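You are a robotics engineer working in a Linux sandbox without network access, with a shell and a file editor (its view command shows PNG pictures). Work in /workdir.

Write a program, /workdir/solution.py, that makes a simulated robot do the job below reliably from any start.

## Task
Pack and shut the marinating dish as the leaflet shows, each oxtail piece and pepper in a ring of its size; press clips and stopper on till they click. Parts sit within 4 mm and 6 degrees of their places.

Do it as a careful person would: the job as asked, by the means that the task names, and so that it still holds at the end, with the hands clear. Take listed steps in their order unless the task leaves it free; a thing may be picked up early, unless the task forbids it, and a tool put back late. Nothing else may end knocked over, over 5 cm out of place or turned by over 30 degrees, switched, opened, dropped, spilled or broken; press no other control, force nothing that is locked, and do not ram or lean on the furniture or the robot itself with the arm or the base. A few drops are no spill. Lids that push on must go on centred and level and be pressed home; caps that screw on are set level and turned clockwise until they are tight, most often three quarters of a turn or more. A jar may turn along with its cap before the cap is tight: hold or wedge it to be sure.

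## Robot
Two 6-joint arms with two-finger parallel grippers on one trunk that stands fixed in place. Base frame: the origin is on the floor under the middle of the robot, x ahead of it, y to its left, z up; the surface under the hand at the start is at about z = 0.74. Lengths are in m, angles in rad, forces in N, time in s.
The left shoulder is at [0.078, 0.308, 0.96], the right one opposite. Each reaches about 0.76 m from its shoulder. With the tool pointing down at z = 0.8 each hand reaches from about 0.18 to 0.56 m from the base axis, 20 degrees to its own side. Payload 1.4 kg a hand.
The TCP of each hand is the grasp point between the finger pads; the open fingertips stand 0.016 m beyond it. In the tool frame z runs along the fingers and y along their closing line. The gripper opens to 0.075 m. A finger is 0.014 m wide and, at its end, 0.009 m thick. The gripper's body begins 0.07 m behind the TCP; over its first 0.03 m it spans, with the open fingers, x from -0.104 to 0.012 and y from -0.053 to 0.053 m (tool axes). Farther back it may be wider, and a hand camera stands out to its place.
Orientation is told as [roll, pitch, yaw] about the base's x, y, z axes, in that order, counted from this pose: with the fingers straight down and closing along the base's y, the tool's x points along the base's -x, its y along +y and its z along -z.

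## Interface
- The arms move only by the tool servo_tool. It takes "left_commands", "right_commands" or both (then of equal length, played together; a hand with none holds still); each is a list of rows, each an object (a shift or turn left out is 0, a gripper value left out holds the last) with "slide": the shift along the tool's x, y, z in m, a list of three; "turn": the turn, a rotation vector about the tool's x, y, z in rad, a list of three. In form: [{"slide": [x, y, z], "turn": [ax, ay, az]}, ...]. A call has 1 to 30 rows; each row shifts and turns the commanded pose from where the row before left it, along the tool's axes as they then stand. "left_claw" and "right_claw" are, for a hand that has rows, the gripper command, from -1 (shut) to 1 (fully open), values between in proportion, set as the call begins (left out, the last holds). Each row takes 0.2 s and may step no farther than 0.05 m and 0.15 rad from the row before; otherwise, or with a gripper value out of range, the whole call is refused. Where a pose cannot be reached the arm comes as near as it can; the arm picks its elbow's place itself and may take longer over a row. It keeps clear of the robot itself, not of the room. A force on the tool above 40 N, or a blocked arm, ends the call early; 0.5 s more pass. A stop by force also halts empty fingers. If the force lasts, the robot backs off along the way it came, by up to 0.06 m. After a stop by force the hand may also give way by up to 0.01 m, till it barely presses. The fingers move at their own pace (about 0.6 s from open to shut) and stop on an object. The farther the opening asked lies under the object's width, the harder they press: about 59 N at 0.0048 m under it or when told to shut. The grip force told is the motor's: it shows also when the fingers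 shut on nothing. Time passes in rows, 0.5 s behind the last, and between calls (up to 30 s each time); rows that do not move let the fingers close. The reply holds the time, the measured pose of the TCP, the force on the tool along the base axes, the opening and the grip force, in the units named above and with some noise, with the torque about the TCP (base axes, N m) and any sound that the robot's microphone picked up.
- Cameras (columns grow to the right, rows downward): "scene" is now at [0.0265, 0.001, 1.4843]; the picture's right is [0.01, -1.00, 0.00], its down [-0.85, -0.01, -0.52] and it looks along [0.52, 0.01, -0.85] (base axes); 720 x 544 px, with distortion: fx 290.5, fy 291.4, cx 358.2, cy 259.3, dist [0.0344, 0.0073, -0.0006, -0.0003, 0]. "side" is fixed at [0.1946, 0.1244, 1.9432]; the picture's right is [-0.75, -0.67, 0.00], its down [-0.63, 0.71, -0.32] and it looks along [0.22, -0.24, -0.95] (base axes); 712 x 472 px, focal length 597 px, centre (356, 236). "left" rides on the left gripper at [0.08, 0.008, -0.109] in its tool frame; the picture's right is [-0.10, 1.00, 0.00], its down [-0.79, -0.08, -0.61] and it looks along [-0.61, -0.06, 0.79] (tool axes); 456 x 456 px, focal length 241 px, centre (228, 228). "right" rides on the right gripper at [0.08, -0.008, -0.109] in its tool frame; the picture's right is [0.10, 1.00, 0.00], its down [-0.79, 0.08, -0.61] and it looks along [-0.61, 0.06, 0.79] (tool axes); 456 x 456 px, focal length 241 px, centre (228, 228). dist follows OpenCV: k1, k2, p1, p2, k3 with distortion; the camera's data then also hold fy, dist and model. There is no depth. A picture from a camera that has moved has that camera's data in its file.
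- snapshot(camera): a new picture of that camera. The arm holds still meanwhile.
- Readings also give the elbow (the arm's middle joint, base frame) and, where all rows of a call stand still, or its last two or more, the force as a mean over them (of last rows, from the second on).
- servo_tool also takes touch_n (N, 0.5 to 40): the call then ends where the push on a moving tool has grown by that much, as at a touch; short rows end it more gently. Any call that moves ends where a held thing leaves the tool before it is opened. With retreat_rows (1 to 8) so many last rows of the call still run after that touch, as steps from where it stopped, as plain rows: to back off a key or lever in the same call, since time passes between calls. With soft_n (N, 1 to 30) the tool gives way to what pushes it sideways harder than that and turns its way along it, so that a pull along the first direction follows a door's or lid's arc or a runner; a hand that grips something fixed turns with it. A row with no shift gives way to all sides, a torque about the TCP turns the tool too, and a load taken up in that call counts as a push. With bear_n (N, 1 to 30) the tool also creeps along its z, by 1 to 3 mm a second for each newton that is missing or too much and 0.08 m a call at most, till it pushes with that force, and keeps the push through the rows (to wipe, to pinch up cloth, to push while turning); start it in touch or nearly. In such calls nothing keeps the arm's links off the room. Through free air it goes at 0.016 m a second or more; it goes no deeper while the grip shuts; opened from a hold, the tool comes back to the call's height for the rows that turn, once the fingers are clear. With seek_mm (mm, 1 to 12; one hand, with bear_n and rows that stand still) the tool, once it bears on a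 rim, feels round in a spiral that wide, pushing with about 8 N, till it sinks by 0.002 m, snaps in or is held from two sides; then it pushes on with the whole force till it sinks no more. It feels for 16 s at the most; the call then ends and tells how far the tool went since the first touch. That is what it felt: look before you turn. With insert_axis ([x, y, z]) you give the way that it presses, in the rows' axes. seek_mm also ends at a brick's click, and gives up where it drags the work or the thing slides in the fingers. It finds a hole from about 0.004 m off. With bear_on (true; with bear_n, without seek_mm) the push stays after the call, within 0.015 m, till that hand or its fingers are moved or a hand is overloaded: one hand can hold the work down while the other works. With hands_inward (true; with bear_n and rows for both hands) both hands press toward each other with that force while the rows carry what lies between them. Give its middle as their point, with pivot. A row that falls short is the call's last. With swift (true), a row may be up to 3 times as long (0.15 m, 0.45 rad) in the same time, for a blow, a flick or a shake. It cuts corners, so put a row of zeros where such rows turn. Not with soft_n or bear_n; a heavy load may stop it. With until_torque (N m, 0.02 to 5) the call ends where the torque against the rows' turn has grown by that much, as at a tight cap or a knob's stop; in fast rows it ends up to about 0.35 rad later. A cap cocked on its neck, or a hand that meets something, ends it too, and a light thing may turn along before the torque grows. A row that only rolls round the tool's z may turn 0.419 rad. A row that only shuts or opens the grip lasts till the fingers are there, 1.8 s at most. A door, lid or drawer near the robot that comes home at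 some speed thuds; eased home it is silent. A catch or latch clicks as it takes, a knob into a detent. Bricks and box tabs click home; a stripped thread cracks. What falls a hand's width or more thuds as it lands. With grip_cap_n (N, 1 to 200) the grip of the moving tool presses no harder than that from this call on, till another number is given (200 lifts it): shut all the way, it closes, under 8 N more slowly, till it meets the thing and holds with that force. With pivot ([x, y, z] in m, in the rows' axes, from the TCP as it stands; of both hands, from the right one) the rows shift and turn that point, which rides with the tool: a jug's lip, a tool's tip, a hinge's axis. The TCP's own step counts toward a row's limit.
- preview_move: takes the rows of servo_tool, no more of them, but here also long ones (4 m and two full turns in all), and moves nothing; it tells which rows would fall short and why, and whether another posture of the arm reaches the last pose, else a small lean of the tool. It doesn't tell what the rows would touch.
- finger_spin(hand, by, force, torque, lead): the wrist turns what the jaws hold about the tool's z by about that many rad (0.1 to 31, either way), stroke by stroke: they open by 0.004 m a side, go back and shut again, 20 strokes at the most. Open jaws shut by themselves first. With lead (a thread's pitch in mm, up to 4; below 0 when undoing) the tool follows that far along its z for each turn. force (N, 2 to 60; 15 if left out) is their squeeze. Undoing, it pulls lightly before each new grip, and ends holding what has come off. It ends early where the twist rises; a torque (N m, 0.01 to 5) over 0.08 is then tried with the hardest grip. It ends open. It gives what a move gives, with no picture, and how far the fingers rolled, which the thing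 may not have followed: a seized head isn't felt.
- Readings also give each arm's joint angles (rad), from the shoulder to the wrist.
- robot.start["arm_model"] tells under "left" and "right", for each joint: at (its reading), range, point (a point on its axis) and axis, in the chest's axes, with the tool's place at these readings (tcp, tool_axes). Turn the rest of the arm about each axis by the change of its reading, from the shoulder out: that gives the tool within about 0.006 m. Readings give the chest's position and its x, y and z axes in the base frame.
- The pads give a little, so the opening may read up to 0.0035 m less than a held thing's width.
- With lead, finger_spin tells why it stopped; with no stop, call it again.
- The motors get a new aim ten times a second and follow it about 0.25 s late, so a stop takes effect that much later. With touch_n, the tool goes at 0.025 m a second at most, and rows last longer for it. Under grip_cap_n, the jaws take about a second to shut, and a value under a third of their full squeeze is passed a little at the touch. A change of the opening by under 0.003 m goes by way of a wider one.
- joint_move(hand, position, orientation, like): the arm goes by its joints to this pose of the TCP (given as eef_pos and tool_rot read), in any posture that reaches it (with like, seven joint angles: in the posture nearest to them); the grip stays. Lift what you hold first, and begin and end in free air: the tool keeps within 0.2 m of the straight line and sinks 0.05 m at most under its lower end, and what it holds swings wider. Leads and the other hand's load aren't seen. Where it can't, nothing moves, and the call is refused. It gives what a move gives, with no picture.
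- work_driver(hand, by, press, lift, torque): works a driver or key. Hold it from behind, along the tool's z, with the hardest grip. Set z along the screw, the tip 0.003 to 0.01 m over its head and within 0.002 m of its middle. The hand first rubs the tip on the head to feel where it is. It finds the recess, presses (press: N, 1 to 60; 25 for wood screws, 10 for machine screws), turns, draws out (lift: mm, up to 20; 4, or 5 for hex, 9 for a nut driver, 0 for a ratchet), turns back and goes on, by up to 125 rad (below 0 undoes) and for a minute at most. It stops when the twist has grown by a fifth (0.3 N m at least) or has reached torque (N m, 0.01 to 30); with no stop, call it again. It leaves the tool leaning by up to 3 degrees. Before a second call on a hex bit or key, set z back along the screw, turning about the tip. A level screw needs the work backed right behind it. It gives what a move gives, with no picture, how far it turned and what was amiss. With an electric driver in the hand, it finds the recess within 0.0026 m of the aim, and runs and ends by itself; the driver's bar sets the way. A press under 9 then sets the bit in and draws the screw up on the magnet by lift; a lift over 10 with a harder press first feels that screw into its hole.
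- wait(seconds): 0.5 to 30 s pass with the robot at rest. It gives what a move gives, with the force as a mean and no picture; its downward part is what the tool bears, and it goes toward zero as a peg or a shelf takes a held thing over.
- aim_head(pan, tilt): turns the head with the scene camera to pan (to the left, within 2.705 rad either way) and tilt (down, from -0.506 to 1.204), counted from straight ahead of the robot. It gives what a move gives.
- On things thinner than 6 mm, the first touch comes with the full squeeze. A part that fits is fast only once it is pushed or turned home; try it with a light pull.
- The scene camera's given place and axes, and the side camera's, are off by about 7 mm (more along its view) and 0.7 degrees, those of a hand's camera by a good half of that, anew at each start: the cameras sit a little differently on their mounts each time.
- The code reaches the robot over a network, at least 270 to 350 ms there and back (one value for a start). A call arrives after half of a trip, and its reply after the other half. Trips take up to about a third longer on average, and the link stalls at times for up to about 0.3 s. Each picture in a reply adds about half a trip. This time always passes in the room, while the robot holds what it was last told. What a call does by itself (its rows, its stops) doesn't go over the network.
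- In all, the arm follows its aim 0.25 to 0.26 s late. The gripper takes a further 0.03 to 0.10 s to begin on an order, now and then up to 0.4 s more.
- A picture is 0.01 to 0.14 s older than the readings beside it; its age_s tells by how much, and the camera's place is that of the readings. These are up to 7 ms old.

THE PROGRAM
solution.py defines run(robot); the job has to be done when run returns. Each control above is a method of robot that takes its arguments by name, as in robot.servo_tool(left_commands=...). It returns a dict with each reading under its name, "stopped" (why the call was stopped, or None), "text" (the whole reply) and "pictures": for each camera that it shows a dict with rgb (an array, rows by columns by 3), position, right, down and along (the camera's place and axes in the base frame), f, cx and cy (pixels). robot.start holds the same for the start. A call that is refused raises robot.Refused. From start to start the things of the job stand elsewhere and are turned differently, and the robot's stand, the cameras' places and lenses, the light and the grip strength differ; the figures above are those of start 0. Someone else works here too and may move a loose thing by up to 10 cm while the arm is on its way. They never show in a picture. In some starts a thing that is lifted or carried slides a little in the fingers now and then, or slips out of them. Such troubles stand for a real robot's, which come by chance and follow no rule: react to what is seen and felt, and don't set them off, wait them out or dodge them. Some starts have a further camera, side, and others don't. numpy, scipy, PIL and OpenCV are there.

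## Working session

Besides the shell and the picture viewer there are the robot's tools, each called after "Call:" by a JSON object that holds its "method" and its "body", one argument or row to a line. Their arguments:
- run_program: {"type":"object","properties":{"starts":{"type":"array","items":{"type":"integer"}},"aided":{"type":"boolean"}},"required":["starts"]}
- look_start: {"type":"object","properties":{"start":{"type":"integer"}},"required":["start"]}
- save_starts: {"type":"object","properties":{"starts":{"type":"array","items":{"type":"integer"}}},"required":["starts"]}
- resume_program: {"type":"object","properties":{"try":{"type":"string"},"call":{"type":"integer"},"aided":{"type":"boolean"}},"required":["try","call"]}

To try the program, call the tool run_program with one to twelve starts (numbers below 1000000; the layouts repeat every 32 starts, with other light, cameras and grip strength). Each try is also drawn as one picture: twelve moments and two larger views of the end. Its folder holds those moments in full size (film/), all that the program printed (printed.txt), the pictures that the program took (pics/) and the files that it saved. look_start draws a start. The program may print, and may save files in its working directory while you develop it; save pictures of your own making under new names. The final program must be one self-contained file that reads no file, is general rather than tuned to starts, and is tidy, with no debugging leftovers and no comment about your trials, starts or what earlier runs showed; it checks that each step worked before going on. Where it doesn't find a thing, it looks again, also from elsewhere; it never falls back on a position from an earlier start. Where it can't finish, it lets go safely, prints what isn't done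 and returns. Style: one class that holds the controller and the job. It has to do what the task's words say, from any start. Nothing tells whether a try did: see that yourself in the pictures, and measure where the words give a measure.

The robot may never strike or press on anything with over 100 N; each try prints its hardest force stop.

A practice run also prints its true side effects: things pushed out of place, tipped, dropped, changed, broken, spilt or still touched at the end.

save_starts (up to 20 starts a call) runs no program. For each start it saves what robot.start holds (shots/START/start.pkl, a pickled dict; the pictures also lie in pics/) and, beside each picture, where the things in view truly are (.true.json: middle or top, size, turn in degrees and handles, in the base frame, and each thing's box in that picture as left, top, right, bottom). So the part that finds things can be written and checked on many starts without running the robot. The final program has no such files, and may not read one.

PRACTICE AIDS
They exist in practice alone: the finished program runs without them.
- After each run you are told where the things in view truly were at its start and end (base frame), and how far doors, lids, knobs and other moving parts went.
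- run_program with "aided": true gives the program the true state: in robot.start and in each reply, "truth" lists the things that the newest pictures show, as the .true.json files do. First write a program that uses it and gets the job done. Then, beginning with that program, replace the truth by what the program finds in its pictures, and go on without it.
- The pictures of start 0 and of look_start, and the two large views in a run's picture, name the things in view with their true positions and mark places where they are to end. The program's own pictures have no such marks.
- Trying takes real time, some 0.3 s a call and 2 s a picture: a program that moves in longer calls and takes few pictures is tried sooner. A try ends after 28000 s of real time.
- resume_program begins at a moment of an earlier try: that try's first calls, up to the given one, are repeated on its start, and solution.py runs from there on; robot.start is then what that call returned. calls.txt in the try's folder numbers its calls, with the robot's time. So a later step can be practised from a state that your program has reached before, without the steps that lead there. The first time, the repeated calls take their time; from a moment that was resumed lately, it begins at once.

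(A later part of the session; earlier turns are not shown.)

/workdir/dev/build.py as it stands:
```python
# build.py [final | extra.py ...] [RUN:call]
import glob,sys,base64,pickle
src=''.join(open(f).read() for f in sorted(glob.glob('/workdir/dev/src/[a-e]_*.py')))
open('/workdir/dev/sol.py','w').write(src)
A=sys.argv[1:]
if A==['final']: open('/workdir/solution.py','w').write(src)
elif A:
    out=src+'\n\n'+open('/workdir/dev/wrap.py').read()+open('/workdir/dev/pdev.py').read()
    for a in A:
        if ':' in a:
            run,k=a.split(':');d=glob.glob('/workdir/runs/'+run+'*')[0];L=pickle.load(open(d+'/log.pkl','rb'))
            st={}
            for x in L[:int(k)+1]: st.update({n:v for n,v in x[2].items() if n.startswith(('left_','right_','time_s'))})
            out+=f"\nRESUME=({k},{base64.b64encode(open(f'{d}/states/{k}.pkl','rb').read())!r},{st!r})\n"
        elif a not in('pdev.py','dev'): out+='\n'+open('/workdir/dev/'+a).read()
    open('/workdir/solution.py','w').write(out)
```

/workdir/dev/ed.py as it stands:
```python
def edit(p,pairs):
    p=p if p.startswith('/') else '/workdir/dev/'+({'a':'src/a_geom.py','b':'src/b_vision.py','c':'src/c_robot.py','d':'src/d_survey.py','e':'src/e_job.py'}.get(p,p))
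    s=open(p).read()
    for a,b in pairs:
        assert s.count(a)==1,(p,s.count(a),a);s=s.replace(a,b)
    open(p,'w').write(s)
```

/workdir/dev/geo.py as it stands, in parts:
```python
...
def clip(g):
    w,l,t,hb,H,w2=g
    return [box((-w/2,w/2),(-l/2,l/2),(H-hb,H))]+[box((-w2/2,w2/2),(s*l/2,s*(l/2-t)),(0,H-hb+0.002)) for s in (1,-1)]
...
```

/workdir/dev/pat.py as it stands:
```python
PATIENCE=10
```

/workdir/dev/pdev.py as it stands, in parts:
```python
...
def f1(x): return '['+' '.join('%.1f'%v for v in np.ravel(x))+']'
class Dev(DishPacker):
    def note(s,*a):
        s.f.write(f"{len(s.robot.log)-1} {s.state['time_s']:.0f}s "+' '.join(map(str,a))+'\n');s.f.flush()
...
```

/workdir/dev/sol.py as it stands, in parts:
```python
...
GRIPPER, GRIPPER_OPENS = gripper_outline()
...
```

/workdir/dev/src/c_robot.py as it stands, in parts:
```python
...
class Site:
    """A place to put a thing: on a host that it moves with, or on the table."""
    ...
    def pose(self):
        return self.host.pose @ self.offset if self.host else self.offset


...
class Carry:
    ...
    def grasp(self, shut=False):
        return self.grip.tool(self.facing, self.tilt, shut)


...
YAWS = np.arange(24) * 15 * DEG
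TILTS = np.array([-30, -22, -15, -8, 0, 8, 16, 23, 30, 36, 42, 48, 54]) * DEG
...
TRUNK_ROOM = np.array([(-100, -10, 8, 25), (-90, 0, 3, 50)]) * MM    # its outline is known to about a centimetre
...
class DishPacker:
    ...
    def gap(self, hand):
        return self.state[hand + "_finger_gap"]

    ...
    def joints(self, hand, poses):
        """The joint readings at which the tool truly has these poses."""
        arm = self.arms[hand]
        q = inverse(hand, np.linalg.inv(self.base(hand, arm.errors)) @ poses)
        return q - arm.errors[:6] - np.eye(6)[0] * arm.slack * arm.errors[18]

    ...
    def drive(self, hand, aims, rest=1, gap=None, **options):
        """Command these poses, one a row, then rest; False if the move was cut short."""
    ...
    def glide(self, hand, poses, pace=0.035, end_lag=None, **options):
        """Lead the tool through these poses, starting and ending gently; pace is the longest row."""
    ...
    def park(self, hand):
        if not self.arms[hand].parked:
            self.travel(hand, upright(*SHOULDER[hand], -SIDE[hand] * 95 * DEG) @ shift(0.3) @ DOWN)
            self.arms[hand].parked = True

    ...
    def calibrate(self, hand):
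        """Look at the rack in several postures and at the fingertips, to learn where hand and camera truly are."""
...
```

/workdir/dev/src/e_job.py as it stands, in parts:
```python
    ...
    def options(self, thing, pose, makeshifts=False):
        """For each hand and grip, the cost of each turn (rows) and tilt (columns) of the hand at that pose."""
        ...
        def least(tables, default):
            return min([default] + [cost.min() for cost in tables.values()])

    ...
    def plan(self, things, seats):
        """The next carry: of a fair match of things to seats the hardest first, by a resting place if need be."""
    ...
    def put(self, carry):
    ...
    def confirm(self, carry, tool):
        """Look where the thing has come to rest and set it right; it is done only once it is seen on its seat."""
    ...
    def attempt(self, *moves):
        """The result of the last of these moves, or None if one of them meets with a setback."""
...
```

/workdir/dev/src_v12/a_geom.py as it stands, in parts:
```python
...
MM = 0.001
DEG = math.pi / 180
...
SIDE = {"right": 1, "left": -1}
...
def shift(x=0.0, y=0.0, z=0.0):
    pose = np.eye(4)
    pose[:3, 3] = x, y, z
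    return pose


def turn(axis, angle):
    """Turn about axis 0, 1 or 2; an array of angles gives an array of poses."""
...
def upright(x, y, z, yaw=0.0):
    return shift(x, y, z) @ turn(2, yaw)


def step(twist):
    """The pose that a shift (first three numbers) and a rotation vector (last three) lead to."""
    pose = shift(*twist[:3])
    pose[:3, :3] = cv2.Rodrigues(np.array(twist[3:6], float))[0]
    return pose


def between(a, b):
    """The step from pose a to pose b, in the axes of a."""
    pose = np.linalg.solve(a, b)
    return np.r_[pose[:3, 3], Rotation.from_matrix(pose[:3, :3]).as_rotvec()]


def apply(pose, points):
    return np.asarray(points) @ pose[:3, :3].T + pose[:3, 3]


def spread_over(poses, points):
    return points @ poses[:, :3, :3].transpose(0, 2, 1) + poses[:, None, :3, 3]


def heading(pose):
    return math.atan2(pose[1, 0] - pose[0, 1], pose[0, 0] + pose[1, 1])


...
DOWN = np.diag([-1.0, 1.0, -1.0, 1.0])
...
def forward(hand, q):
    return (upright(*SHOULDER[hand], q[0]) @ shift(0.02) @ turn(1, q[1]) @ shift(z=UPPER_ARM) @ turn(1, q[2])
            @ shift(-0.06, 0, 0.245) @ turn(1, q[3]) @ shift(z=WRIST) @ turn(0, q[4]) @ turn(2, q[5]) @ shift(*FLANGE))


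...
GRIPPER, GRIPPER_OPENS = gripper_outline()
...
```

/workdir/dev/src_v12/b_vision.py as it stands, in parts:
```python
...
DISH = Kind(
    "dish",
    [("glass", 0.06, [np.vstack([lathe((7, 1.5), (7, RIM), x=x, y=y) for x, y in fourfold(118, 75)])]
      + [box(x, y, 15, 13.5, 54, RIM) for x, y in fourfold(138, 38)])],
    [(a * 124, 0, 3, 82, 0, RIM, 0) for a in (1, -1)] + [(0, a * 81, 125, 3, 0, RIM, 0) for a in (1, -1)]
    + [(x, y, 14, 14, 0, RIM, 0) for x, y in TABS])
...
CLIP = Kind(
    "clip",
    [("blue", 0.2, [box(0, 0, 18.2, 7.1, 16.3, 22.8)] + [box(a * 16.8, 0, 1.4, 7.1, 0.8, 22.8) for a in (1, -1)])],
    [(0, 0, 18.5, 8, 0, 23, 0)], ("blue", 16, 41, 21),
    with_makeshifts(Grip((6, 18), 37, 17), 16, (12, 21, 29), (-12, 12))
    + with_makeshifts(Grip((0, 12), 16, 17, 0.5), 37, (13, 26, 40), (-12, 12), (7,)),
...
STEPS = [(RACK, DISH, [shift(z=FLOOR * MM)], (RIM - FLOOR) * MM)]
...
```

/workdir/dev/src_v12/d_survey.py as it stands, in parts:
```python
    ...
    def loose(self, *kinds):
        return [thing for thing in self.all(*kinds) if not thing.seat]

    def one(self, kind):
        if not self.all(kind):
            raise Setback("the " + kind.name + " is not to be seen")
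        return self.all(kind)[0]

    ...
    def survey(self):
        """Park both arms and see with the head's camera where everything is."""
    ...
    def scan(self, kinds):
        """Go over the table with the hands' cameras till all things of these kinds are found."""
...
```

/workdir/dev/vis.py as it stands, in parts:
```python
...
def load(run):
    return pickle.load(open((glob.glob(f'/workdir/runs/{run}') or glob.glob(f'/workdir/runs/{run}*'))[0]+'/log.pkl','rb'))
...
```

```bash
cd /workdir/dev; cat > p21.py <<'EOF'
def _probe(s):
    import re
    for h in SIDE: s.park(h)
    for h in SIDE: s.drive(h,[],4,gap=0.0)
    for h in SIDE:
      for yaw,tilt,z in ((0,-20,.765),(0,-20,.81),(0,-5,.779),(150,0,.765),(90,0,.765)):
        o=[]
        for y in (.05,-.02,-.08,-.146,-.2,-.4,-.46):
            Y=y*SIDE[h]*SIDE['right'];sg=1 if h=='right' else -1
            G=upright(.14,Y,z,yaw*DEG*sg)@turn(1,-tilt*DEG)@DOWN
            out=shift(.2)@G
            P=[s.arms[h].aim,upright(.35,.3*-sg,.97,.5*sg)@DOWN,shift(z=.08)@out,out]
            lo,hi=-.02,.2;t=''
            def ok(d):
                Q=P+[shift(d)@G]
                rows=[{"slide":t[:3].tolist(),"turn":t[3:].tolist()} for t in (between(x,y) for x,y in zip(Q,Q[1:]))]
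                return s.robot.preview_move(**{h+'_commands':rows})['text']
            if 'fall short' in ok(.19): o.append('  --  ');continue
            for _ in range(7):
                m=(lo+hi)/2;r=ok(m)
                if 'fall short' in r: lo,t=m,r
                else: hi=m
            pts=apply(shift(hi)@G,GRIPPER);low=pts[pts[:,2]<.855]
            o.append('%.0f%s'%(low[:,0].min()*1e3,'B' if 'body' in t else 'r'))
        s.note(h,yaw,tilt,z,*o)
Dev.probe=_probe
EOF
python build.py pat.py p21.py; grep -n "^SIDE" src/a_geom.py; grep -n -A22 "def look_closely" src/d_survey.py
```

```text
15:SIDE = {"right": 1, "left": -1}
249:    def look_closely(self, view, thing, span=0.024):
250-        """Bring a loose thing's pose up to date from a hand's picture, and tell the size of oxtail by its curry."""
251-        for _, size, pose in patches(LARGE, view, thing.pose[2, 3]) if thing.size and thing.kind in OXTAIL else ():
252-            whole = view.shows(view.pixels(apply(pose, lathe((size / 2 / MM + 5, 32))))).all()
253-            if thing.size and whole and size > 0.025 and apart(pose, thing.pose) < 0.028:
254-                small = size < 0.0395 and len(self.all(SMALL)) - len(self.loose(SMALL)) < COUNT[SMALL]
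255-                thing.kind, thing.pose, thing.size = SMALL if small else LARGE, pose, 0.0
256-                self.rank_oxtail()
257-        pose = self.locate(view, thing, span)
258-        if pose is not None:
259-            self.update(thing, pose)
260-        return pose
```

Call:
{"method": "run_program", "body": {
  "starts": [108],
  "aided": true
}}

```text
start 108: the program ran to its end; ended at 170 s after 480 calls; force stops 0; side effects: none; picture: runs/045_start108/film.png
truly, at the start (base frame, m): marinating dish middle [0.305, -0.25, 0.77], turned -90.0 degrees; marinating rack middle [0.449, 0.05, 0.761], turned -90.0 degrees; large curried oxtail piece middle [0.304, 0.125, 0.761], turned -70.0 degrees; large curried oxtail piece middle [0.304, 0.05, 0.761], turned -3.0 degrees; large curried oxtail piece middle [0.233, -0.004, 0.761], turned 13.0 degrees; large curried oxtail piece middle [0.471, 0.231, 0.757], turned -88.0 degrees; small curried oxtail piece middle [0.347, 0.23, 0.757], turned -172.0 degrees; small curried oxtail piece middle [0.304, -0.026, 0.761], turned -3.0 degrees; scotch bonnet pepper middle [0.43, -0.224, 0.756], turned 152.0 degrees; scotch bonnet pepper middle [0.498, -0.125, 0.756], turned 99.0 degrees; marinating lid middle [0.332, -0.623, 0.757], turned 84.0 degrees; lid clip middle [0.172, -0.146, 0.751], turned 162.0 degrees; lid clip middle [0.471, -0.446, 0.751], turned 121.0 degrees; lid clip middle [0.435, -0.282, 0.751], turned -78.0 degrees; lid clip middle [0.245, -0.432, 0.751], turned -112.0 degrees; vent stopper middle [0.45, -0.174, 0.752], turned -170.0 degrees
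truly, at the end (base frame, m): marinating dish middle [0.305, -0.25, 0.77], turned -90.0 degrees; marinating rack middle [0.449, 0.05, 0.761], turned -90.0 degrees; large curried oxtail piece middle [0.304, 0.125, 0.761], turned -70.0 degrees; large curried oxtail piece middle [0.304, 0.05, 0.761], turned -3.0 degrees; large curried oxtail piece middle [0.233, -0.004, 0.761], turned 13.0 degrees; large curried oxtail piece middle [0.471, 0.231, 0.757], turned -88.0 degrees; small curried oxtail piece middle [0.347, 0.23, 0.757], turned -172.0 degrees; small curried oxtail piece middle [0.304, -0.026, 0.761], turned -3.0 degrees; scotch bonnet pepper middle [0.43, -0.224, 0.756], turned 152.0 degrees; scotch bonnet pepper middle [0.498, -0.125, 0.756], turned 99.0 degrees; marinating lid middle [0.332, -0.623, 0.757], turned 84.0 degrees; lid clip middle [0.172, -0.146, 0.751], turned 162.0 degrees; lid clip middle [0.471, -0.446, 0.751], turned 121.0 degrees; lid clip middle [0.435, -0.282, 0.751], turned -78.0 degrees; lid clip middle [0.245, -0.432, 0.751], turned -112.0 degrees; vent stopper middle [0.45, -0.174, 0.752], turned -170.0 degrees
```

```bash
cd /workdir; cat runs/045*/notes.txt | cut -c1-150
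```

```text
53 14s right 0 -20 0.765   --   149B 151B 149B 149B 149B 129B
95 14s right 0 -20 0.81   --     --   163B 163B 163B 163B 110r
151 14s right 0 -5 0.779 162B 161B 161B 161B 161B 161B 147B
186 14s right 150 0 0.765 153B 153B 153B 153B   --     --     --  
242 14s right 90 0 0.765 165B 165B 165B 165B 165B 165B 223r
291 14s left 0 -20 0.765   --   149B 151B 147B 147B 147B 137B
333 14s left 0 -20 0.81   --     --   161B 161B 161B 161B 117B
389 14s left 0 -5 0.779 161B 161B 159B 159B 161B 159B 145B
424 14s left 150 0 0.765 153B 153B 153B 153B   --     --     --  
480 14s left 90 0 0.765 163B 163B 163B 163B 163B 163B 218r
480 14s END
```

```bash
cd /workdir/dev; cat > p21.py <<'EOF'
def _probe(s):
    import pickle
    for h in SIDE: s.park(h)
    for h in SIDE: s.drive(h,[],4,gap=0.048)
    h='right';D=[]
    for yaw,tilt,zs in ((0,-35,np.arange(.76,.9,.012)),(0,-22,np.arange(.765,.83,.012)),(0,-15,(.767,.78,.8)),(0,-8,(.767,.8)),(0,0,(.767,.8)),(20,-22,(.767,.8)),(-20,-22,(.767,.8)),(20,-8,(.767,)),(150,0,(.767,.79,.81,.85,.88)),(150,20,(.767,.79,.81)),(90,0,(.767,.81,.86,.88))):
        o=[]
        for z in zs:
            G=upright(.14,-.146,z,yaw*DEG)@turn(1,-tilt*DEG)@DOWN
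            out=shift(.2)@G
            P=[s.arms[h].aim,upright(.35,-.3,.97,.5)@DOWN,shift(z=.08)@out,out]
            lo,hi=-.06,.18;t=''
            def ok(d):
                Q=P+[shift(d)@G]
                rows=[{"slide":t[:3].tolist(),"turn":t[3:].tolist()} for t in (between(x,y) for x,y in zip(Q,Q[1:]))]
                return s.robot.preview_move(**{h+'_commands':rows})['text']
            if 'fall short' in ok(.18): o.append('  --  ');continue
            for _ in range(9):
                m=(lo+hi)/2;r=ok(m)
                if 'fall short' in r: lo,t=m,r
                else: hi=m
            D.append((yaw,tilt,z,shift(hi)@G,'body' in t))
            o.append('%.0f:%.1f%s'%(z*1e3,140+hi*1e3,'B' if 'body' in t else 'r'))
        s.note(h,yaw,tilt,*o)
    pickle.dump(D,open('D.pkl','wb'))
Dev.probe=_probe
EOF
python build.py pat.py p21.py
```

```text
(no output)
```

Call:
{"method": "run_program", "body": {
  "starts": [140],
  "aided": true
}}

```text
start 140: the program ran to its end; ended at 124 s after 289 calls; force stops 0; side effects: none; picture: runs/046_start140/film.png
truly, at the start (base frame, m): marinating dish middle [0.305, -0.25, 0.77], turned -90.0 degrees; marinating rack middle [0.449, 0.05, 0.761], turned -90.0 degrees; large curried oxtail piece middle [0.304, 0.125, 0.761], turned -70.0 degrees; large curried oxtail piece middle [0.304, 0.05, 0.761], turned -3.0 degrees; large curried oxtail piece middle [0.233, -0.004, 0.761], turned 13.0 degrees; large curried oxtail piece middle [0.471, 0.231, 0.757], turned -88.0 degrees; small curried oxtail piece middle [0.347, 0.23, 0.757], turned -172.0 degrees; small curried oxtail piece middle [0.304, -0.026, 0.761], turned -3.0 degrees; scotch bonnet pepper middle [0.43, -0.224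, 0.756], turned 152.0 degrees; scotch bonnet pepper middle [0.498, -0.125, 0.756], turned 99.0 degrees; marinating lid middle [0.332, -0.623, 0.757], turned 84.0 degrees; lid clip middle [0.172, -0.147, 0.751], turned 162.0 degrees; lid clip middle [0.471, -0.446, 0.751], turned 121.0 degrees; lid clip middle [0.435, -0.282, 0.751], turned -78.0 degrees; lid clip middle [0.245, -0.432, 0.751], turned -112.0 degrees; vent stopper middle [0.45, -0.175, 0.752], turned -170.0 degrees
truly, at the end (base frame, m): marinating dish middle [0.305, -0.25, 0.77], turned -90.0 degrees; marinating rack middle [0.449, 0.05, 0.761], turned -90.0 degrees; large curried oxtail piece middle [0.304, 0.125, 0.761], turned -70.0 degrees; large curried oxtail piece middle [0.304, 0.05, 0.761], turned -3.0 degrees; large curried oxtail piece middle [0.233, -0.004, 0.761], turned 13.0 degrees; large curried oxtail piece middle [0.471, 0.231, 0.757], turned -88.0 degrees; small curried oxtail piece middle [0.347, 0.23, 0.757], turned -172.0 degrees; small curried oxtail piece middle [0.304, -0.026, 0.761], turned -3.0 degrees; scotch bonnet pepper middle [0.43, -0.224, 0.756], turned 152.0 degrees; scotch bonnet pepper middle [0.498, -0.125, 0.756], turned 99.0 degrees; marinating lid middle [0.332, -0.623, 0.757], turned 84.0 degrees; lid clip middle [0.172, -0.147, 0.751], turned 162.0 degrees; lid clip middle [0.471, -0.446, 0.751], turned 121.0 degrees; lid clip middle [0.435, -0.282, 0.751], turned -78.0 degrees; lid clip middle [0.245, -0.432, 0.751], turned -112.0 degrees; vent stopper middle [0.45, -0.175, 0.752], turned -170.0 degrees
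```

```bash
cd /workdir/dev; cat ../runs/046*/notes.txt | cut -c1-200; cat > /tmp/q2.py <<'EOF'
import pickle,glob,numpy as np
from sol import *
from scipy.optimize import least_squares
D=[d for d in pickle.load(open(glob.glob('/workdir/runs/046*/D.pkl')[0],'rb')) if d[4]]
own=GRIPPER+GRIPPER_OPENS*.048
def need(p,P):
    x,_,z=apply(P,own).T*1e3
    lim=np.interp(z,[p[1]-p[2],p[1],p[3],p[3]+p[4]],[p[0]-60,p[0],p[0],p[0]-60])
    return (lim-x).max()
best=min((least_squares(lambda p:[need(p,d[3]) for d in D],[165,z0,w,855,20],loss='soft_l1') for z0 in(780,795,810) for w in(10,40,100)),key=lambda r:r.cost)
print(best.x.round(1));print([(d[0],d[1],round(d[2]*1e3),round(need(best.x,d[3]),1)) for d in D])
EOF
PYTHONPATH=.:$PYTHONPATH python /tmp/q2.py | sed 's/np.float64//g'
```

```text
16 14s right 0 -35   --     --     --     --     --     --     --     --     --     --     --     --  
76 14s right 0 -22 765:157.3B 777:162.0B 789:167.2B 801:170.9B 813:173.3B 825:173.3B
106 14s right 0 -15 767:161.6B 780:165.3B 800:170.0B
126 14s right 0 -8 767:165.3B 800:169.5B
146 14s right 0 0 767:173.3B 800:169.1B
166 14s right 20 -22 767:172.3B 800:181.2B
186 14s right -20 -22 767:172.3B 800:181.7B
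196 14s right 20 -8 767:179.8B
246 14s right 150 0 767:269.8B 790:269.8B 810:269.4B 850:205.2B 880:80.5r
249 14s right 150 20   --     --     --  
289 14s right 90 0 767:214.5B 810:211.2B 860:196.7B 880:85.2B
289 14s END
[157.  785.3 164.6 845.1  14.8]
[(0, -22, 765, (0.3)), (0, -22, 777, (-0.0)), (0, -22, 789, (-0.8)), (0, -22, 801, (-1.5)), (0, -22, 813, (-3.8)), (0, -22, 825, (-3.8)), (0, -15, 767, (4.0)), (0, -15, 780, (0.3)), (0, -15, 800, (-2.1)), (0, -8, 767, (15.6)), (0, -8, 800, (11.4)), (0, 0, 767, (23.7)), (0, 0, 800, (27.9)), (20, -22, 767, (0.2)), (20, -22, 800, (-1.1)), (-20, -22, 767, (0.2)), (-20, -22, 800, (-1.6)), (20, -8, 767, (3.6)), (150, 0, 767, (3.7)), (150, 0, 790, (-0.8)), (150, 0, 810, (-0.3)), (150, 0, 850, (8.4)), (90, 0, 767, (-4.6)), (90, 0, 810, (-10.3)), (90, 0, 860, (-6.3)), (90, 0, 880, (64.8))]
```

```bash
cd /workdir/dev; cat > /tmp/e2.py <<'EOF'
from ed import edit
edit('c',[('''            trunk = np.minimum(post, np.maximum.reduce([x - 0.16, z - 0.855, np.abs(y) - 0.44])).min(1)
            least[near] = np.minimum(least[near], np.interp(trunk, *TRUNK_ROOM))
        return least + self.daring
''','''            beam = np.maximum.reduce([x - 0.16, z - 0.855, np.minimum(0.797 - z, x - 0.135), np.abs(y) - 0.44])
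            trunk = np.interp(np.minimum(post, beam).min(1), *TRUNK_ROOM)
            least[near] = np.minimum.reduce([least[near], trunk, -self.crowding(hand, poses[near], gap)])
        return least + self.daring

    def crowding(self, hand, poses, gap):
        """How far the fingers at these poses reach into the trunk's beam, which overhangs the table's near edge."""
        edges = np.vstack([(FINGER_EDGE + (0, gap / 2, 0)) * (1, side, 1) for side in (1, -1)])
        x, y, z = np.moveaxis(spread_over(forward(hand, self.joints(hand, poses).T), edges), -1, 0)
        return np.where((z > 0.795) & (z < 0.858) & (np.abs(y) < 0.44), 0.163 - x, -1).max(1)

    def skirting(self, hand, poses, gap):
        """These poses, each moved forward as far as it takes to pass the beam."""
        needs = np.clip(self.crowding(hand, poses, gap) + 0.003, 0, 0.03)
        return np.array([shift(need) @ pose for need, pose in zip(needs, poses)])
'''),
('''        return self.glide(hand, [start @ step(twist * (k + 1) / count) for k in range(count)], pace, **options)
''','''        poses = np.array([start @ step(twist * (k + 1) / count) for k in range(count)])
        return self.glide(hand, self.skirting(hand, poses, self.gap(hand)), pace, **options)
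''')])
edit('a',[('''WIDEST = 0.075
''','''FINGER_EDGE = np.array([(16 if z > 6 else 8, 9, z) for z in range(16, -62, -3)]) * MM     # with room for a held part
WIDEST = 0.075
''')])
edit('e',[('''        poses = np.array([shift(z=least + extra) @ pose for extra in (0, 0.012, 0.024, 0.036)])
''','''        poses = self.skirting(hand, np.array([shift(z=least + k * 0.012) @ pose for k in range(4)]), gap)
''')])
EOF
PYTHONPATH=.:$PYTHONPATH python /tmp/e2.py; grep -n "def forward" -A3 src/a_geom.py | head; grep -n -A8 "^def shift\|^def upright" src/a_geom.py | head -30; cat > p22.py <<'EOF'
def _probe(s):
    s.attempt(s.survey)
    for h in SIDE: s.park(h)
    s.scan((CLIP,))
    s.attempt(lambda: s.calibrate('right'))
    for _ in range(4):
        c=min(s.loose(CLIP),key=lambda t:t.pose[0,3]);s.note('clip',f1(c.pose[:3,3]/MM),heading(c.pose)/DEG)
        if c.pose[0,3]>.2: break
        def go():
            T=s.options(c,c.pose,True)
            for (h,g),cost in T.items():
                if np.isfinite(cost.min()): i,j=np.unravel_index(cost.argmin(),cost.shape);s.note('opt',h,g.width,round(g.skew/DEG),round(g.roll/DEG),g.beyond,YAWS[i]/DEG,TILTS[j]/DEG,round(cost.min(),1))
            carry=s.plan([c],[Site(s.one(DISH),o@shift(z=.052),.01,True) for o in STEPS[-2][2]][:1])
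            if s.grasp(carry): s.confirm(carry,s.put(carry))
            return True
        if not s.attempt(go): s.attempt(s.let_go,s.survey)
    s.park('right');s.survey()
Dev.probe=_probe
EOF
python build.py pat.py p22.py; grep -n -A9 "^STEPS" src/*.py | cut -c1-170
```

```text
94:def forward(hand, q):
95-    return (upright(*SHOULDER[hand], q[0]) @ shift(0.02) @ turn(1, q[1]) @ shift(z=UPPER_ARM) @ turn(1, q[2])
96-            @ shift(-0.06, 0, 0.245) @ turn(1, q[3]) @ shift(z=WRIST) @ turn(0, q[4]) @ turn(2, q[5]) @ shift(*FLANGE))
97-
21:def shift(x=0.0, y=0.0, z=0.0):
22-    pose = np.eye(4)
23-    pose[:3, 3] = x, y, z
24-    return pose
25-
26-
27-def turn(axis, angle):
28-    """Turn about axis 0, 1 or 2; an array of angles gives an array of poses."""
29-    angle = np.asarray(angle, float)
--
38:def upright(x, y, z, yaw=0.0):
39-    return shift(x, y, z) @ turn(2, yaw)
40-
41-
42-def step(twist):
43-    """The pose that a shift (first three numbers) and a rotation vector (last three) lead to."""
44-    pose = shift(*twist[:3])
45-    pose[:3, :3] = cv2.Rodrigues(np.array(twist[3:6], float))[0]
46-    return pose
src/b_vision.py:142:STEPS = [(RACK, DISH, [shift(z=FLOOR * MM)], (RIM - FLOOR) * MM)]
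src/b_vision.py:143:STEPS += [(kind, RACK, [shift(x * MM, y * MM, PLATE * MM) for x, y in rings], (RIM - FLOOR - PLATE) * MM)
src/b_vision.py-144-          for kind, rings in zip(FOOD, (PEPPER_RINGS, SMALL_RINGS, LARGE_RINGS))]
src/b_vision.py:145:STEPS += [(LID, DISH, [shift(z=(RIM - LID_UNDER) * MM)], LID_UNDER * MM),
src/b_vision.py-146-          (CLIP, LID, [upright(x * MM, y * MM, -6 * MM, 90 * DEG) for x, y in TABS], 16 * MM),
src/b_vision.py-147-          (STOPPER, LID, [shift(z=21.5 * MM)], 12.5 * MM)]
src/b_vision.py-148-RINGS = [seat for kind, _, seats, _ in STEPS if kind in FOOD for seat in seats]
src/b_vision.py-149-COUNT = {DISH: 1, TRAY: 1, **{kind: len(seats) for kind, _, seats, _ in STEPS}}
src/b_vision.py-150-
src/b_vision.py-151-
src/b_vision.py-152-# ---------------------------------------------------------------- pictures
src/b_vision.py-153-
src/b_vision.py-154-CELL = 0.002
```

Call:
{"method": "run_program", "body": {
  "starts": [108,140],
  "aided": true
}}

```text
start 108: the program ran to its end; ended at 65 s after 21 calls; force stops 0; side effects: none; picture: runs/047_start108/film.png
truly, at the start (base frame, m): marinating dish middle [0.305, -0.25, 0.77], turned -90.0 degrees; marinating rack middle [0.449, 0.05, 0.761], turned -90.0 degrees; large curried oxtail piece middle [0.304, 0.125, 0.761], turned -70.0 degrees; large curried oxtail piece middle [0.304, 0.05, 0.761], turned -3.0 degrees; large curried oxtail piece middle [0.233, -0.004, 0.761], turned 13.0 degrees; large curried oxtail piece middle [0.471, 0.231, 0.757], turned -88.0 degrees; small curried oxtail piece middle [0.347, 0.23, 0.757], turned -172.0 degrees; small curried oxtail piece middle [0.304, -0.026, 0.761], turned -3.0 degrees; scotch bonnet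 pepper middle [0.43, -0.224, 0.756], turned 152.0 degrees; scotch bonnet pepper middle [0.498, -0.125, 0.756], turned 99.0 degrees; marinating lid middle [0.332, -0.623, 0.757], turned 84.0 degrees; lid clip middle [0.172, -0.146, 0.751], turned 162.0 degrees; lid clip middle [0.471, -0.446, 0.751], turned 121.0 degrees; lid clip middle [0.435, -0.282, 0.751], turned -78.0 degrees; lid clip middle [0.245, -0.432, 0.751], turned -112.0 degrees; vent stopper middle [0.45, -0.174, 0.752], turned -170.0 degrees
truly, at the end (base frame, m): marinating dish middle [0.305, -0.25, 0.77], turned -90.0 degrees; marinating rack middle [0.449, 0.05, 0.761], turned -90.0 degrees; large curried oxtail piece middle [0.304, 0.125, 0.761], turned -70.0 degrees; large curried oxtail piece middle [0.304, 0.05, 0.761], turned -3.0 degrees; large curried oxtail piece middle [0.233, -0.004, 0.761], turned 13.0 degrees; large curried oxtail piece middle [0.471, 0.231, 0.757], turned -88.0 degrees; small curried oxtail piece middle [0.347, 0.23, 0.757], turned -172.0 degrees; small curried oxtail piece middle [0.304, -0.026, 0.761], turned -3.0 degrees; scotch bonnet pepper middle [0.43, -0.224, 0.756], turned 152.0 degrees; scotch bonnet pepper middle [0.498, -0.125, 0.756], turned 99.0 degrees; marinating lid middle [0.332, -0.623, 0.757], turned 84.0 degrees; lid clip middle [0.172, -0.146, 0.751], turned 162.0 degrees; lid clip middle [0.471, -0.446, 0.751], turned 121.0 degrees; lid clip middle [0.435, -0.282, 0.751], turned -78.0 degrees; lid clip middle [0.245, -0.432, 0.751], turned -112.0 degrees; vent stopper middle [0.45, -0.174, 0.752], turned -170.0 degrees

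start 140: the program ran to its end; ended at 73 s after 23 calls; force stops 0; side effects: none; picture: runs/047_start140/film.png
truly, at the start (base frame, m): marinating dish middle [0.305, -0.25, 0.77], turned -90.0 degrees; marinating rack middle [0.449, 0.05, 0.761], turned -90.0 degrees; large curried oxtail piece middle [0.304, 0.125, 0.761], turned -70.0 degrees; large curried oxtail piece middle [0.304, 0.05, 0.761], turned -3.0 degrees; large curried oxtail piece middle [0.233, -0.004, 0.761], turned 13.0 degrees; large curried oxtail piece middle [0.471, 0.231, 0.757], turned -88.0 degrees; small curried oxtail piece middle [0.347, 0.23, 0.757], turned -172.0 degrees; small curried oxtail piece middle [0.304, -0.026, 0.761], turned -3.0 degrees; scotch bonnet pepper middle [0.43, -0.224, 0.756], turned 152.0 degrees; scotch bonnet pepper middle [0.498, -0.125, 0.756], turned 99.0 degrees; marinating lid middle [0.332, -0.623, 0.757], turned 84.0 degrees; lid clip middle [0.172, -0.147, 0.751], turned 162.0 degrees; lid clip middle [0.471, -0.446, 0.751], turned 121.0 degrees; lid clip middle [0.435, -0.282, 0.751], turned -78.0 degrees; lid clip middle [0.245, -0.432, 0.751], turned -112.0 degrees; vent stopper middle [0.45, -0.175, 0.752], turned -170.0 degrees
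truly, at the end (base frame, m): marinating dish middle [0.305, -0.25, 0.77], turned -90.0 degrees; marinating rack middle [0.449, 0.05, 0.761], turned -90.0 degrees; large curried oxtail piece middle [0.304, 0.125, 0.761], turned -70.0 degrees; large curried oxtail piece middle [0.304, 0.05, 0.761], turned -3.0 degrees; large curried oxtail piece middle [0.233, -0.004, 0.761], turned 13.0 degrees; large curried oxtail piece middle [0.471, 0.231, 0.757], turned -88.0 degrees; small curried oxtail piece middle [0.347, 0.23, 0.757], turned -172.0 degrees; small curried oxtail piece middle [0.304, -0.026, 0.761], turned -3.0 degrees; scotch bonnet pepper middle [0.43, -0.224, 0.756], turned 152.0 degrees; scotch bonnet pepper middle [0.498, -0.125, 0.756], turned 99.0 degrees; marinating lid middle [0.332, -0.623, 0.757], turned 84.0 degrees; lid clip middle [0.172, -0.147, 0.751], turned 162.0 degrees; lid clip middle [0.471, -0.446, 0.751], turned 121.0 degrees; lid clip middle [0.435, -0.282, 0.751], turned -78.0 degrees; lid clip middle [0.245, -0.432, 0.751], turned -112.0 degrees; vent stopper middle [0.45, -0.175, 0.752], turned -170.0 degrees
```

```bash
cd /workdir; for d in runs/047*; do echo == $d; cut -c1-190 $d/notes.txt | grep -v survey | head -44; done
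```

```text
== runs/047_start108
20 62s calibrated right [0.3 -0.0 0.6 2.0 0.4 -1.6] [0.9 -14.1 -1.0 -0.6 -0.3 0.0] [-3.6 -5.3 -0.6 0.2 -0.0 0.1]
20 62s clip [242.0 -438.6 740.0] 154.56030756519428
21 62s END
== runs/047_start140
22 70s calibrated right [-0.2 0.2 0.5 2.1 0.4 -1.6] [19.4 -8.2 -2.0 -0.3 -0.4 -0.0] [1.1 -0.6 4.1 -0.2 0.0 0.3]
22 70s clip [254.2 -441.8 740.0] 152.1429288934571
23 70s END
```

```bash
cd /workdir/dev; grep -n -A34 "def scan" src/d_survey.py | cut -d- -f2- | cut -c1-125
```

```text
149:    def scan(self, kinds):
        """Go over the table with the hands' cameras till all things of these kinds are found."""
        def missing():
            return len(self.all(*kinds)) < sum(COUNT[kind] for kind in kinds)

        if missing():
            self.survey()
        for x, y in ((x, y) for x in (0.19, 0.4, 0.6) for y in (-0.28, -0.08, -0.48, 0.12, 0.32)):
            hand = "right" if y < 0 else "left"
            if missing() and self.arms[hand].calibrated:
                self.park(OTHER[hand])
                try:
                    view = self.go_and_look(hand, box(x / MM, y / MM, 60, 110, TABLE / MM, TABLE / MM))
                except Setback:
                    continue
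                self.hide_leaflets(view)
                self.restock(view, kinds, everywhere=False)

    def in_dish(self, pose):
        return any((np.abs(between(dish.pose, pose)[:2]) < (0.125, 0.082)).all() for dish in self.all(DISH))

    def on_rim(self, thing):
        return thing.kind is RACK and self.in_dish(thing.pose) and thing.pose[2, 3] > TABLE + 0.04

    def in_a_hand(self, thing):
        return any(arm.holds is thing for arm in self.arms.values())

    def covered(self):
        return any(self.in_dish(lid.pose) or self.in_a_hand(lid) for lid in self.all(LID))

    def screened(self, cameras, point):
        """Whether the covered dish stands between these cameras and a point beside it."""
        body = Block(self.one(DISH).pose @ shift(z=0.032), np.array([0.125, 0.082, 0.032]))
        rays = point + np.multiply.outer(np.linspace(0, 1, 25), cameras[..., :3, 3] - point)
        return (body.distance(rays) < 0).any(0) * (self.covered() and body.distance(point) > 0)
```

```bash
cd /workdir/dev; python - <<'EOF'
s=open('p22.py').read()
s=s.replace("""    s.scan((CLIP,))
    s.attempt(lambda: s.calibrate('right'))
""","""    s.attempt(lambda: s.calibrate('right'))
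    s.scan((CLIP,))
    d=s.one(DISH);s.note('dish',f1(d.pose[:3,3]/MM))
""")
open('p22.py','w').write(s)
EOF
python build.py pat.py p22.py
```

```text
(no output)
```

Call:
{"method": "run_program", "body": {
  "starts": [108,140],
  "aided": true
}}

```text
start 108: the program ran to its end; ended at 120 s after 40 calls; force stops 1, the hardest at 48 N; side effects: none; picture: runs/048_start108/film.png
truly, at the start (base frame, m): marinating dish middle [0.305, -0.25, 0.77], turned -90.0 degrees; marinating rack middle [0.449, 0.05, 0.761], turned -90.0 degrees; large curried oxtail piece middle [0.304, 0.125, 0.761], turned -70.0 degrees; large curried oxtail piece middle [0.304, 0.05, 0.761], turned -3.0 degrees; large curried oxtail piece middle [0.233, -0.004, 0.761], turned 13.0 degrees; large curried oxtail piece middle [0.471, 0.231, 0.757], turned -88.0 degrees; small curried oxtail piece middle [0.347, 0.23, 0.757], turned -172.0 degrees; small curried oxtail piece middle [0.304, -0.026, 0.761], turned -3.0 degrees; scotch bonnet pepper middle [0.43, -0.224, 0.756], turned 152.0 degrees; scotch bonnet pepper middle [0.498, -0.125, 0.756], turned 99.0 degrees; marinating lid middle [0.332, -0.623, 0.757], turned 84.0 degrees; lid clip middle [0.172, -0.146, 0.751], turned 162.0 degrees; lid clip middle [0.471, -0.446, 0.751], turned 121.0 degrees; lid clip middle [0.435, -0.282, 0.751], turned -78.0 degrees; lid clip middle [0.245, -0.432, 0.751], turned -112.0 degrees; vent stopper middle [0.45, -0.174, 0.752], turned -170.0 degrees
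truly, at the end (base frame, m): marinating dish middle [0.305, -0.25, 0.77], turned -90.0 degrees; marinating rack middle [0.449, 0.05, 0.761], turned -90.0 degrees; large curried oxtail piece middle [0.304, 0.125, 0.761], turned -70.0 degrees; large curried oxtail piece middle [0.304, 0.05, 0.761], turned -3.0 degrees; large curried oxtail piece middle [0.233, -0.004, 0.761], turned 13.0 degrees; large curried oxtail piece middle [0.471, 0.231, 0.757], turned -88.0 degrees; small curried oxtail piece middle [0.347, 0.23, 0.757], turned -172.0 degrees; small curried oxtail piece middle [0.304, -0.026, 0.761], turned -3.0 degrees; scotch bonnet pepper middle [0.43, -0.224, 0.756], turned 152.0 degrees; scotch bonnet pepper middle [0.498, -0.125, 0.756], turned 99.0 degrees; marinating lid middle [0.332, -0.623, 0.757], turned 84.0 degrees; lid clip middle [0.172, -0.146, 0.751], turned 162.0 degrees; lid clip middle [0.471, -0.446, 0.751], turned 121.0 degrees; lid clip middle [0.435, -0.282, 0.751], turned -78.0 degrees; lid clip middle [0.245, -0.432, 0.751], turned -112.0 degrees; vent stopper middle [0.45, -0.174, 0.752], turned -170.0 degrees
Setback: no hand can bring the clip to its place
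Setback: no hand can bring the clip to its place
Setback: the right hand met something on its way down

start 140: the program ran to its end; ended at 160 s after 56 calls; force stops 0; side effects: none; picture: runs/048_start140/film.png
truly, at the start (base frame, m): marinating dish middle [0.305, -0.25, 0.77], turned -90.0 degrees; marinating rack middle [0.449, 0.05, 0.761], turned -90.0 degrees; large curried oxtail piece middle [0.304, 0.125, 0.761], turned -70.0 degrees; large curried oxtail piece middle [0.304, 0.05, 0.761], turned -3.0 degrees; large curried oxtail piece middle [0.233, -0.004, 0.761], turned 13.0 degrees; large curried oxtail piece middle [0.471, 0.231, 0.757], turned -88.0 degrees; small curried oxtail piece middle [0.347, 0.23, 0.757], turned -172.0 degrees; small curried oxtail piece middle [0.304, -0.026, 0.761], turned -3.0 degrees; scotch bonnet pepper middle [0.43, -0.224, 0.756], turned 152.0 degrees; scotch bonnet pepper middle [0.498, -0.125, 0.756], turned 99.0 degrees; marinating lid middle [0.332, -0.623, 0.757], turned 84.0 degrees; lid clip middle [0.172, -0.147, 0.751], turned 162.0 degrees; lid clip middle [0.471, -0.446, 0.751], turned 121.0 degrees; lid clip middle [0.435, -0.282, 0.751], turned -78.0 degrees; lid clip middle [0.245, -0.432, 0.751], turned -112.0 degrees; vent stopper middle [0.45, -0.175, 0.752], turned -170.0 degrees
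truly, at the end (base frame, m): marinating dish middle [0.305, -0.25, 0.77], turned -90.0 degrees; marinating rack middle [0.449, 0.05, 0.761], turned -90.0 degrees; large curried oxtail piece middle [0.304, 0.125, 0.761], turned -70.0 degrees; large curried oxtail piece middle [0.304, 0.05, 0.761], turned -3.0 degrees; large curried oxtail piece middle [0.233, -0.004, 0.761], turned 13.0 degrees; large curried oxtail piece middle [0.471, 0.231, 0.757], turned -88.0 degrees; small curried oxtail piece middle [0.347, 0.23, 0.757], turned -172.0 degrees; small curried oxtail piece middle [0.304, -0.026, 0.761], turned -3.0 degrees; scotch bonnet pepper middle [0.43, -0.224, 0.756], turned 152.0 degrees; scotch bonnet pepper middle [0.498, -0.125, 0.756], turned 99.0 degrees; marinating lid middle [0.332, -0.623, 0.757], turned 84.0 degrees; lid clip middle [0.172, -0.147, 0.751], turned 162.0 degrees; lid clip middle [0.471, -0.446, 0.751], turned 121.0 degrees; lid clip middle [0.435, -0.282, 0.751], turned -78.0 degrees; lid clip middle [0.245, -0.432, 0.751], turned -112.0 degrees; vent stopper middle [0.45, -0.175, 0.752], turned -170.0 degrees
Setback: no hand can bring the clip to its place
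Setback: no hand can bring the clip to its place
Setback: the left hand met something on its way down
```

```bash
cd /workdir; for d in runs/048*; do echo == $d; cut -c1-190 $d/notes.txt | grep -v survey | head -30; done
```

```text
== runs/048_start108
19 57s calibrated right [0.2 -0.2 0.6 2.0 0.4 -1.6] [0.6 -13.3 -1.3 -0.6 -0.3 0.0] [-3.7 -5.2 -0.9 0.2 0.0 0.1]
22 66s dish [299.5 -257.7 740.0]
22 66s clip [157.4 -161.3 740.0] 75.15454607496294
24 72s SETBACK no hand can bring the clip to its place
25 72s clip [157.4 -161.3 740.0] 75.15454607496294
26 72s SETBACK no hand can bring the clip to its place
27 72s clip [157.4 -161.3 740.0] 75.15454607496294
27 72s opt right 37 0 0 0.0 270.0 -29.999999999999996 9.3
27 72s opt right 37 0 12 0 270.0 -22.0 12.8
27 72s opt right 37 -12 0 0 270.0 -29.999999999999996 10.7
27 72s opt right 16 0 0 0.0 270.0 -29.999999999999996 10.1
28 72s PLAN clip [157.4 -161.3 740.0] right seat [260.6 -118.5 786.0] cost 11.6 w37 face 270 tilt -30 spin 0   cpu 3.0
30 90s    locate clip  sup 0.58 c0.30 seen 0.99 h0 moved [0.4 -1.3 0.1 -0.0 0.0 -3.3] err[-13.3 -15.3 0.1 -0.1]
30 90s    locate dish  sup 0.88 c0.85 seen 0.18 h0 moved [-18.0 1.2 -0.1 -0.0 -0.0 -0.1] err[-6.6 -25.7 -0.1 0.2]
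30 90s  take False gap 44.7
30 90s clip [158.7 -161.3 740.0] 71.8820121792386
30 90s opt right 37 0 0 0.0 300.0 -29.999999999999996 8.7
30 90s opt right 37 0 12 0 270.0 -22.0 13.2
30 90s opt right 37 29 0 0 270.0 -29.999999999999996 12.5
30 90s opt right 37 29 -12 0 270.0 -14.999999999999998 15.5
30 90s opt right 37 29 12 0 270.0 -14.999999999999998 15.2
30 90s opt right 37 -12 0 0 270.0 -29.999999999999996 10.7
30 90s opt right 16 0 0 0.0 255.0 -29.999999999999996 10.1
30 90s opt left 37 0 0 0.0 300.0 -29.999999999999996 9.4
30 90s opt left 37 29 0 0 270.0 -29.999999999999996 13.2
30 90s opt left 37 29 -12 0 270.0 -22.0 15.9
32 96s PLAN clip [158.7 -161.3 740.0] right REST [436.0 -404.0 740.0] cost 12.6 w37 face 270 tilt -22 spin 135   cpu 3.6
34 105s    locate clip  sup 0.57 c0.31 seen 0.99 h0 moved [-0.0 -0.4 0.0 0.0 -0.0 1.3] err[-12.9 -15.4 0.0 1.2]
34 105s    locate dish  sup 0.93 c0.91 seen 0.18 h0 moved [-5.0 0.3 0.4 0.0 0.1 -0.2] err[-5.8 -12.8 0.4 0.2]
35 108s   lower [36.0] at [26.2 1.7 48.0] F[2.1 -3.4 13.1] M[1.0 -4.6] lag[-2.9 -1.0 -11.4]
== runs/048_start140
21 66s calibrated right [-0.1 0.2 0.6 2.0 0.4 -1.7] [19.7 -8.5 -1.4 -0.2 -0.4 -0.0] [1.3 -0.5 4.1 -0.3 -0.1 0.3]
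24 74s dish [315.5 -259.6 740.0]
24 74s clip [176.4 -156.9 740.0] 75.54937746972966
26 80s SETBACK no hand can bring the clip to its place
27 80s clip [176.4 -156.9 740.0] 75.54937746972966
27 80s opt left 37 0 0 0.0 285.0 0.0 9.6
27 80s opt left 37 12 0 0 270.0 0.0 10.7
27 80s opt left 16 0 0 0.0 285.0 0.0 9.9
28 80s PLAN clip [176.4 -156.9 740.0] left REST [404.0 284.0 740.0] cost 13.0 w37 face 270 tilt 0 spin 150 skew 12 roll 0  cpu 2.9
31 96s    locate clip NONE sup 0.00 c0.02 seen 0.99 h0 moved [-9.3 -24.1 0.0 0.0 0.0 8.0] err[25.4 -24.9 0.0 11.5]
33 99s    locate clip NONE sup 0.00 c0.01 seen 0.99 h0 moved [-27.5 -25.7 0.0 0.0 0.0 16.0] err[22.4 -42.9 0.0 19.5]
35 103s    locate clip  sup 0.81 c0.30 seen 0.99 h0 moved [-6.3 7.5 -0.0 0.0 -0.0 -7.6] err[-4.4 -14.1 -0.0 -4.1]
36 106s    locate dish  sup 0.74 c0.79 seen 0.55 h0 moved [-12.7 18.3 4.3 -1.3 0.5 -1.8] err[-7.8 -22.3 4.3 -1.9]
36 106s  take False gap 56.3
36 106s clip [167.6 -161.1 740.0] 67.93733901847776
39 115s SETBACK no hand can bring the clip to its place
40 115s clip [167.6 -161.1 740.0] 67.93733901847776
40 115s opt right 16 0 0 0.0 270.0 -29.999999999999996 11.2
40 115s opt left 37 0 0 0.0 285.0 -8.0 10.4
40 115s opt left 37 0 -12 0 270.0 -14.999999999999998 13.1
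40 115s opt left 37 12 0 0 270.0 -8.0 11.7
40 115s opt left 37 21 0 0 270.0 0.0 11.3
40 115s opt left 16 0 0 0.0 285.0 -8.0 10.1
41 115s PLAN clip [167.6 -161.1 740.0] left REST [404.0 284.0 740.0] cost 13.1 w37 face 270 tilt 0 spin 150 skew 21 roll 0  cpu 3.7
44 133s    locate clip NONE sup 0.00 c0.00 seen 0.99 h0 moved [6.2 -23.4 0.0 0.0 0.0 -16.0] err[19.6 -17.1 0.0 -20.1]
46 136s    locate clip NONE sup 0.00 c0.01 seen 0.99 h0 moved [5.2 -36.7 0.0 0.0 0.0 24.0] err[31.6 -23.1 0.0 19.9]
48 139s    locate clip  sup 0.83 c0.32 seen 0.99 h0 moved [-1.1 -0.9 -0.1 0.0 -0.0 -0.0] err[-4.0 -15.4 -0.1 -4.1]
49 143s    locate dish  sup 0.59 c0.62 seen 0.48 h0 moved [-12.4 16.8 0.4 -0.2 0.1 -1.9] err[-6.2 -22.0 0.4 -2.0]
50 145s   lower [36.0] at [14.2 -1.1 47.0] F[0.5 1.4 6.1] M[-1.5 -1.3] lag[-0.3 0.5 -14.9]
51 147s   !!   left hand out of reach, approached as far as the arm can: row 6 (row 6: the arm would meet the robot's body; short by 0.004 m and 0.0 rad)
```

```bash
cd /workdir; for d in runs/048*; do cut -c1-230 $d/notes.txt | grep -v survey | tail -n +31 | head -12; done; ls runs/048_start108/film runs/048_start108/pics | tr '\n' ' '
```

```text
36 111s   !!  stopped in row 8 (right hand): the force on the tool passed its limit at 48 N (the readings are from after the stop); the commanded pose is now the measured one
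36 111s SETBACK the right hand met something on its way down
40 118s END
51 147s SETBACK the left hand met something on its way down
56 158s END
runs/048_start108/film: 00_0s.png 01_12s.png 02_30s.png 03_50s.png 04_58s.png 05_72s.png 06_74s.png 07_82s.png 08_96s.png 09_105s.png 10_118s.png 11_120s.png  runs/048_start108/pics: 000_left.json 000_left.png 000_right.json 000_right.png 000_scene.json 000_scene.png 000_side.json 000_side.png 005_scene.json 005_scene.png 006_scene.json 006_scene.png 009_right.json 009_right.png 012_right.json 012_right.png 014_right.json 014_right.png 017_right.json 017_right.png 019_right.json 019_right.png 022_right.json 022_right.png 025_scene.json 025_scene.png 026_scene.json 026_scene.png 029_right.json 029_right.png 032_scene.json 032_scene.png 033_scene.json 033_scene.png 034_scene.json 034_scene.png 035_scene.json 035_scene.png 036_scene.json 036_scene.png 039_right.json 039_right.png 042_scene.json 042_scene.png 045_right.json 045_right.png 052_scene.json 052_scene.png 053_scene.json 053_scene.png 
```

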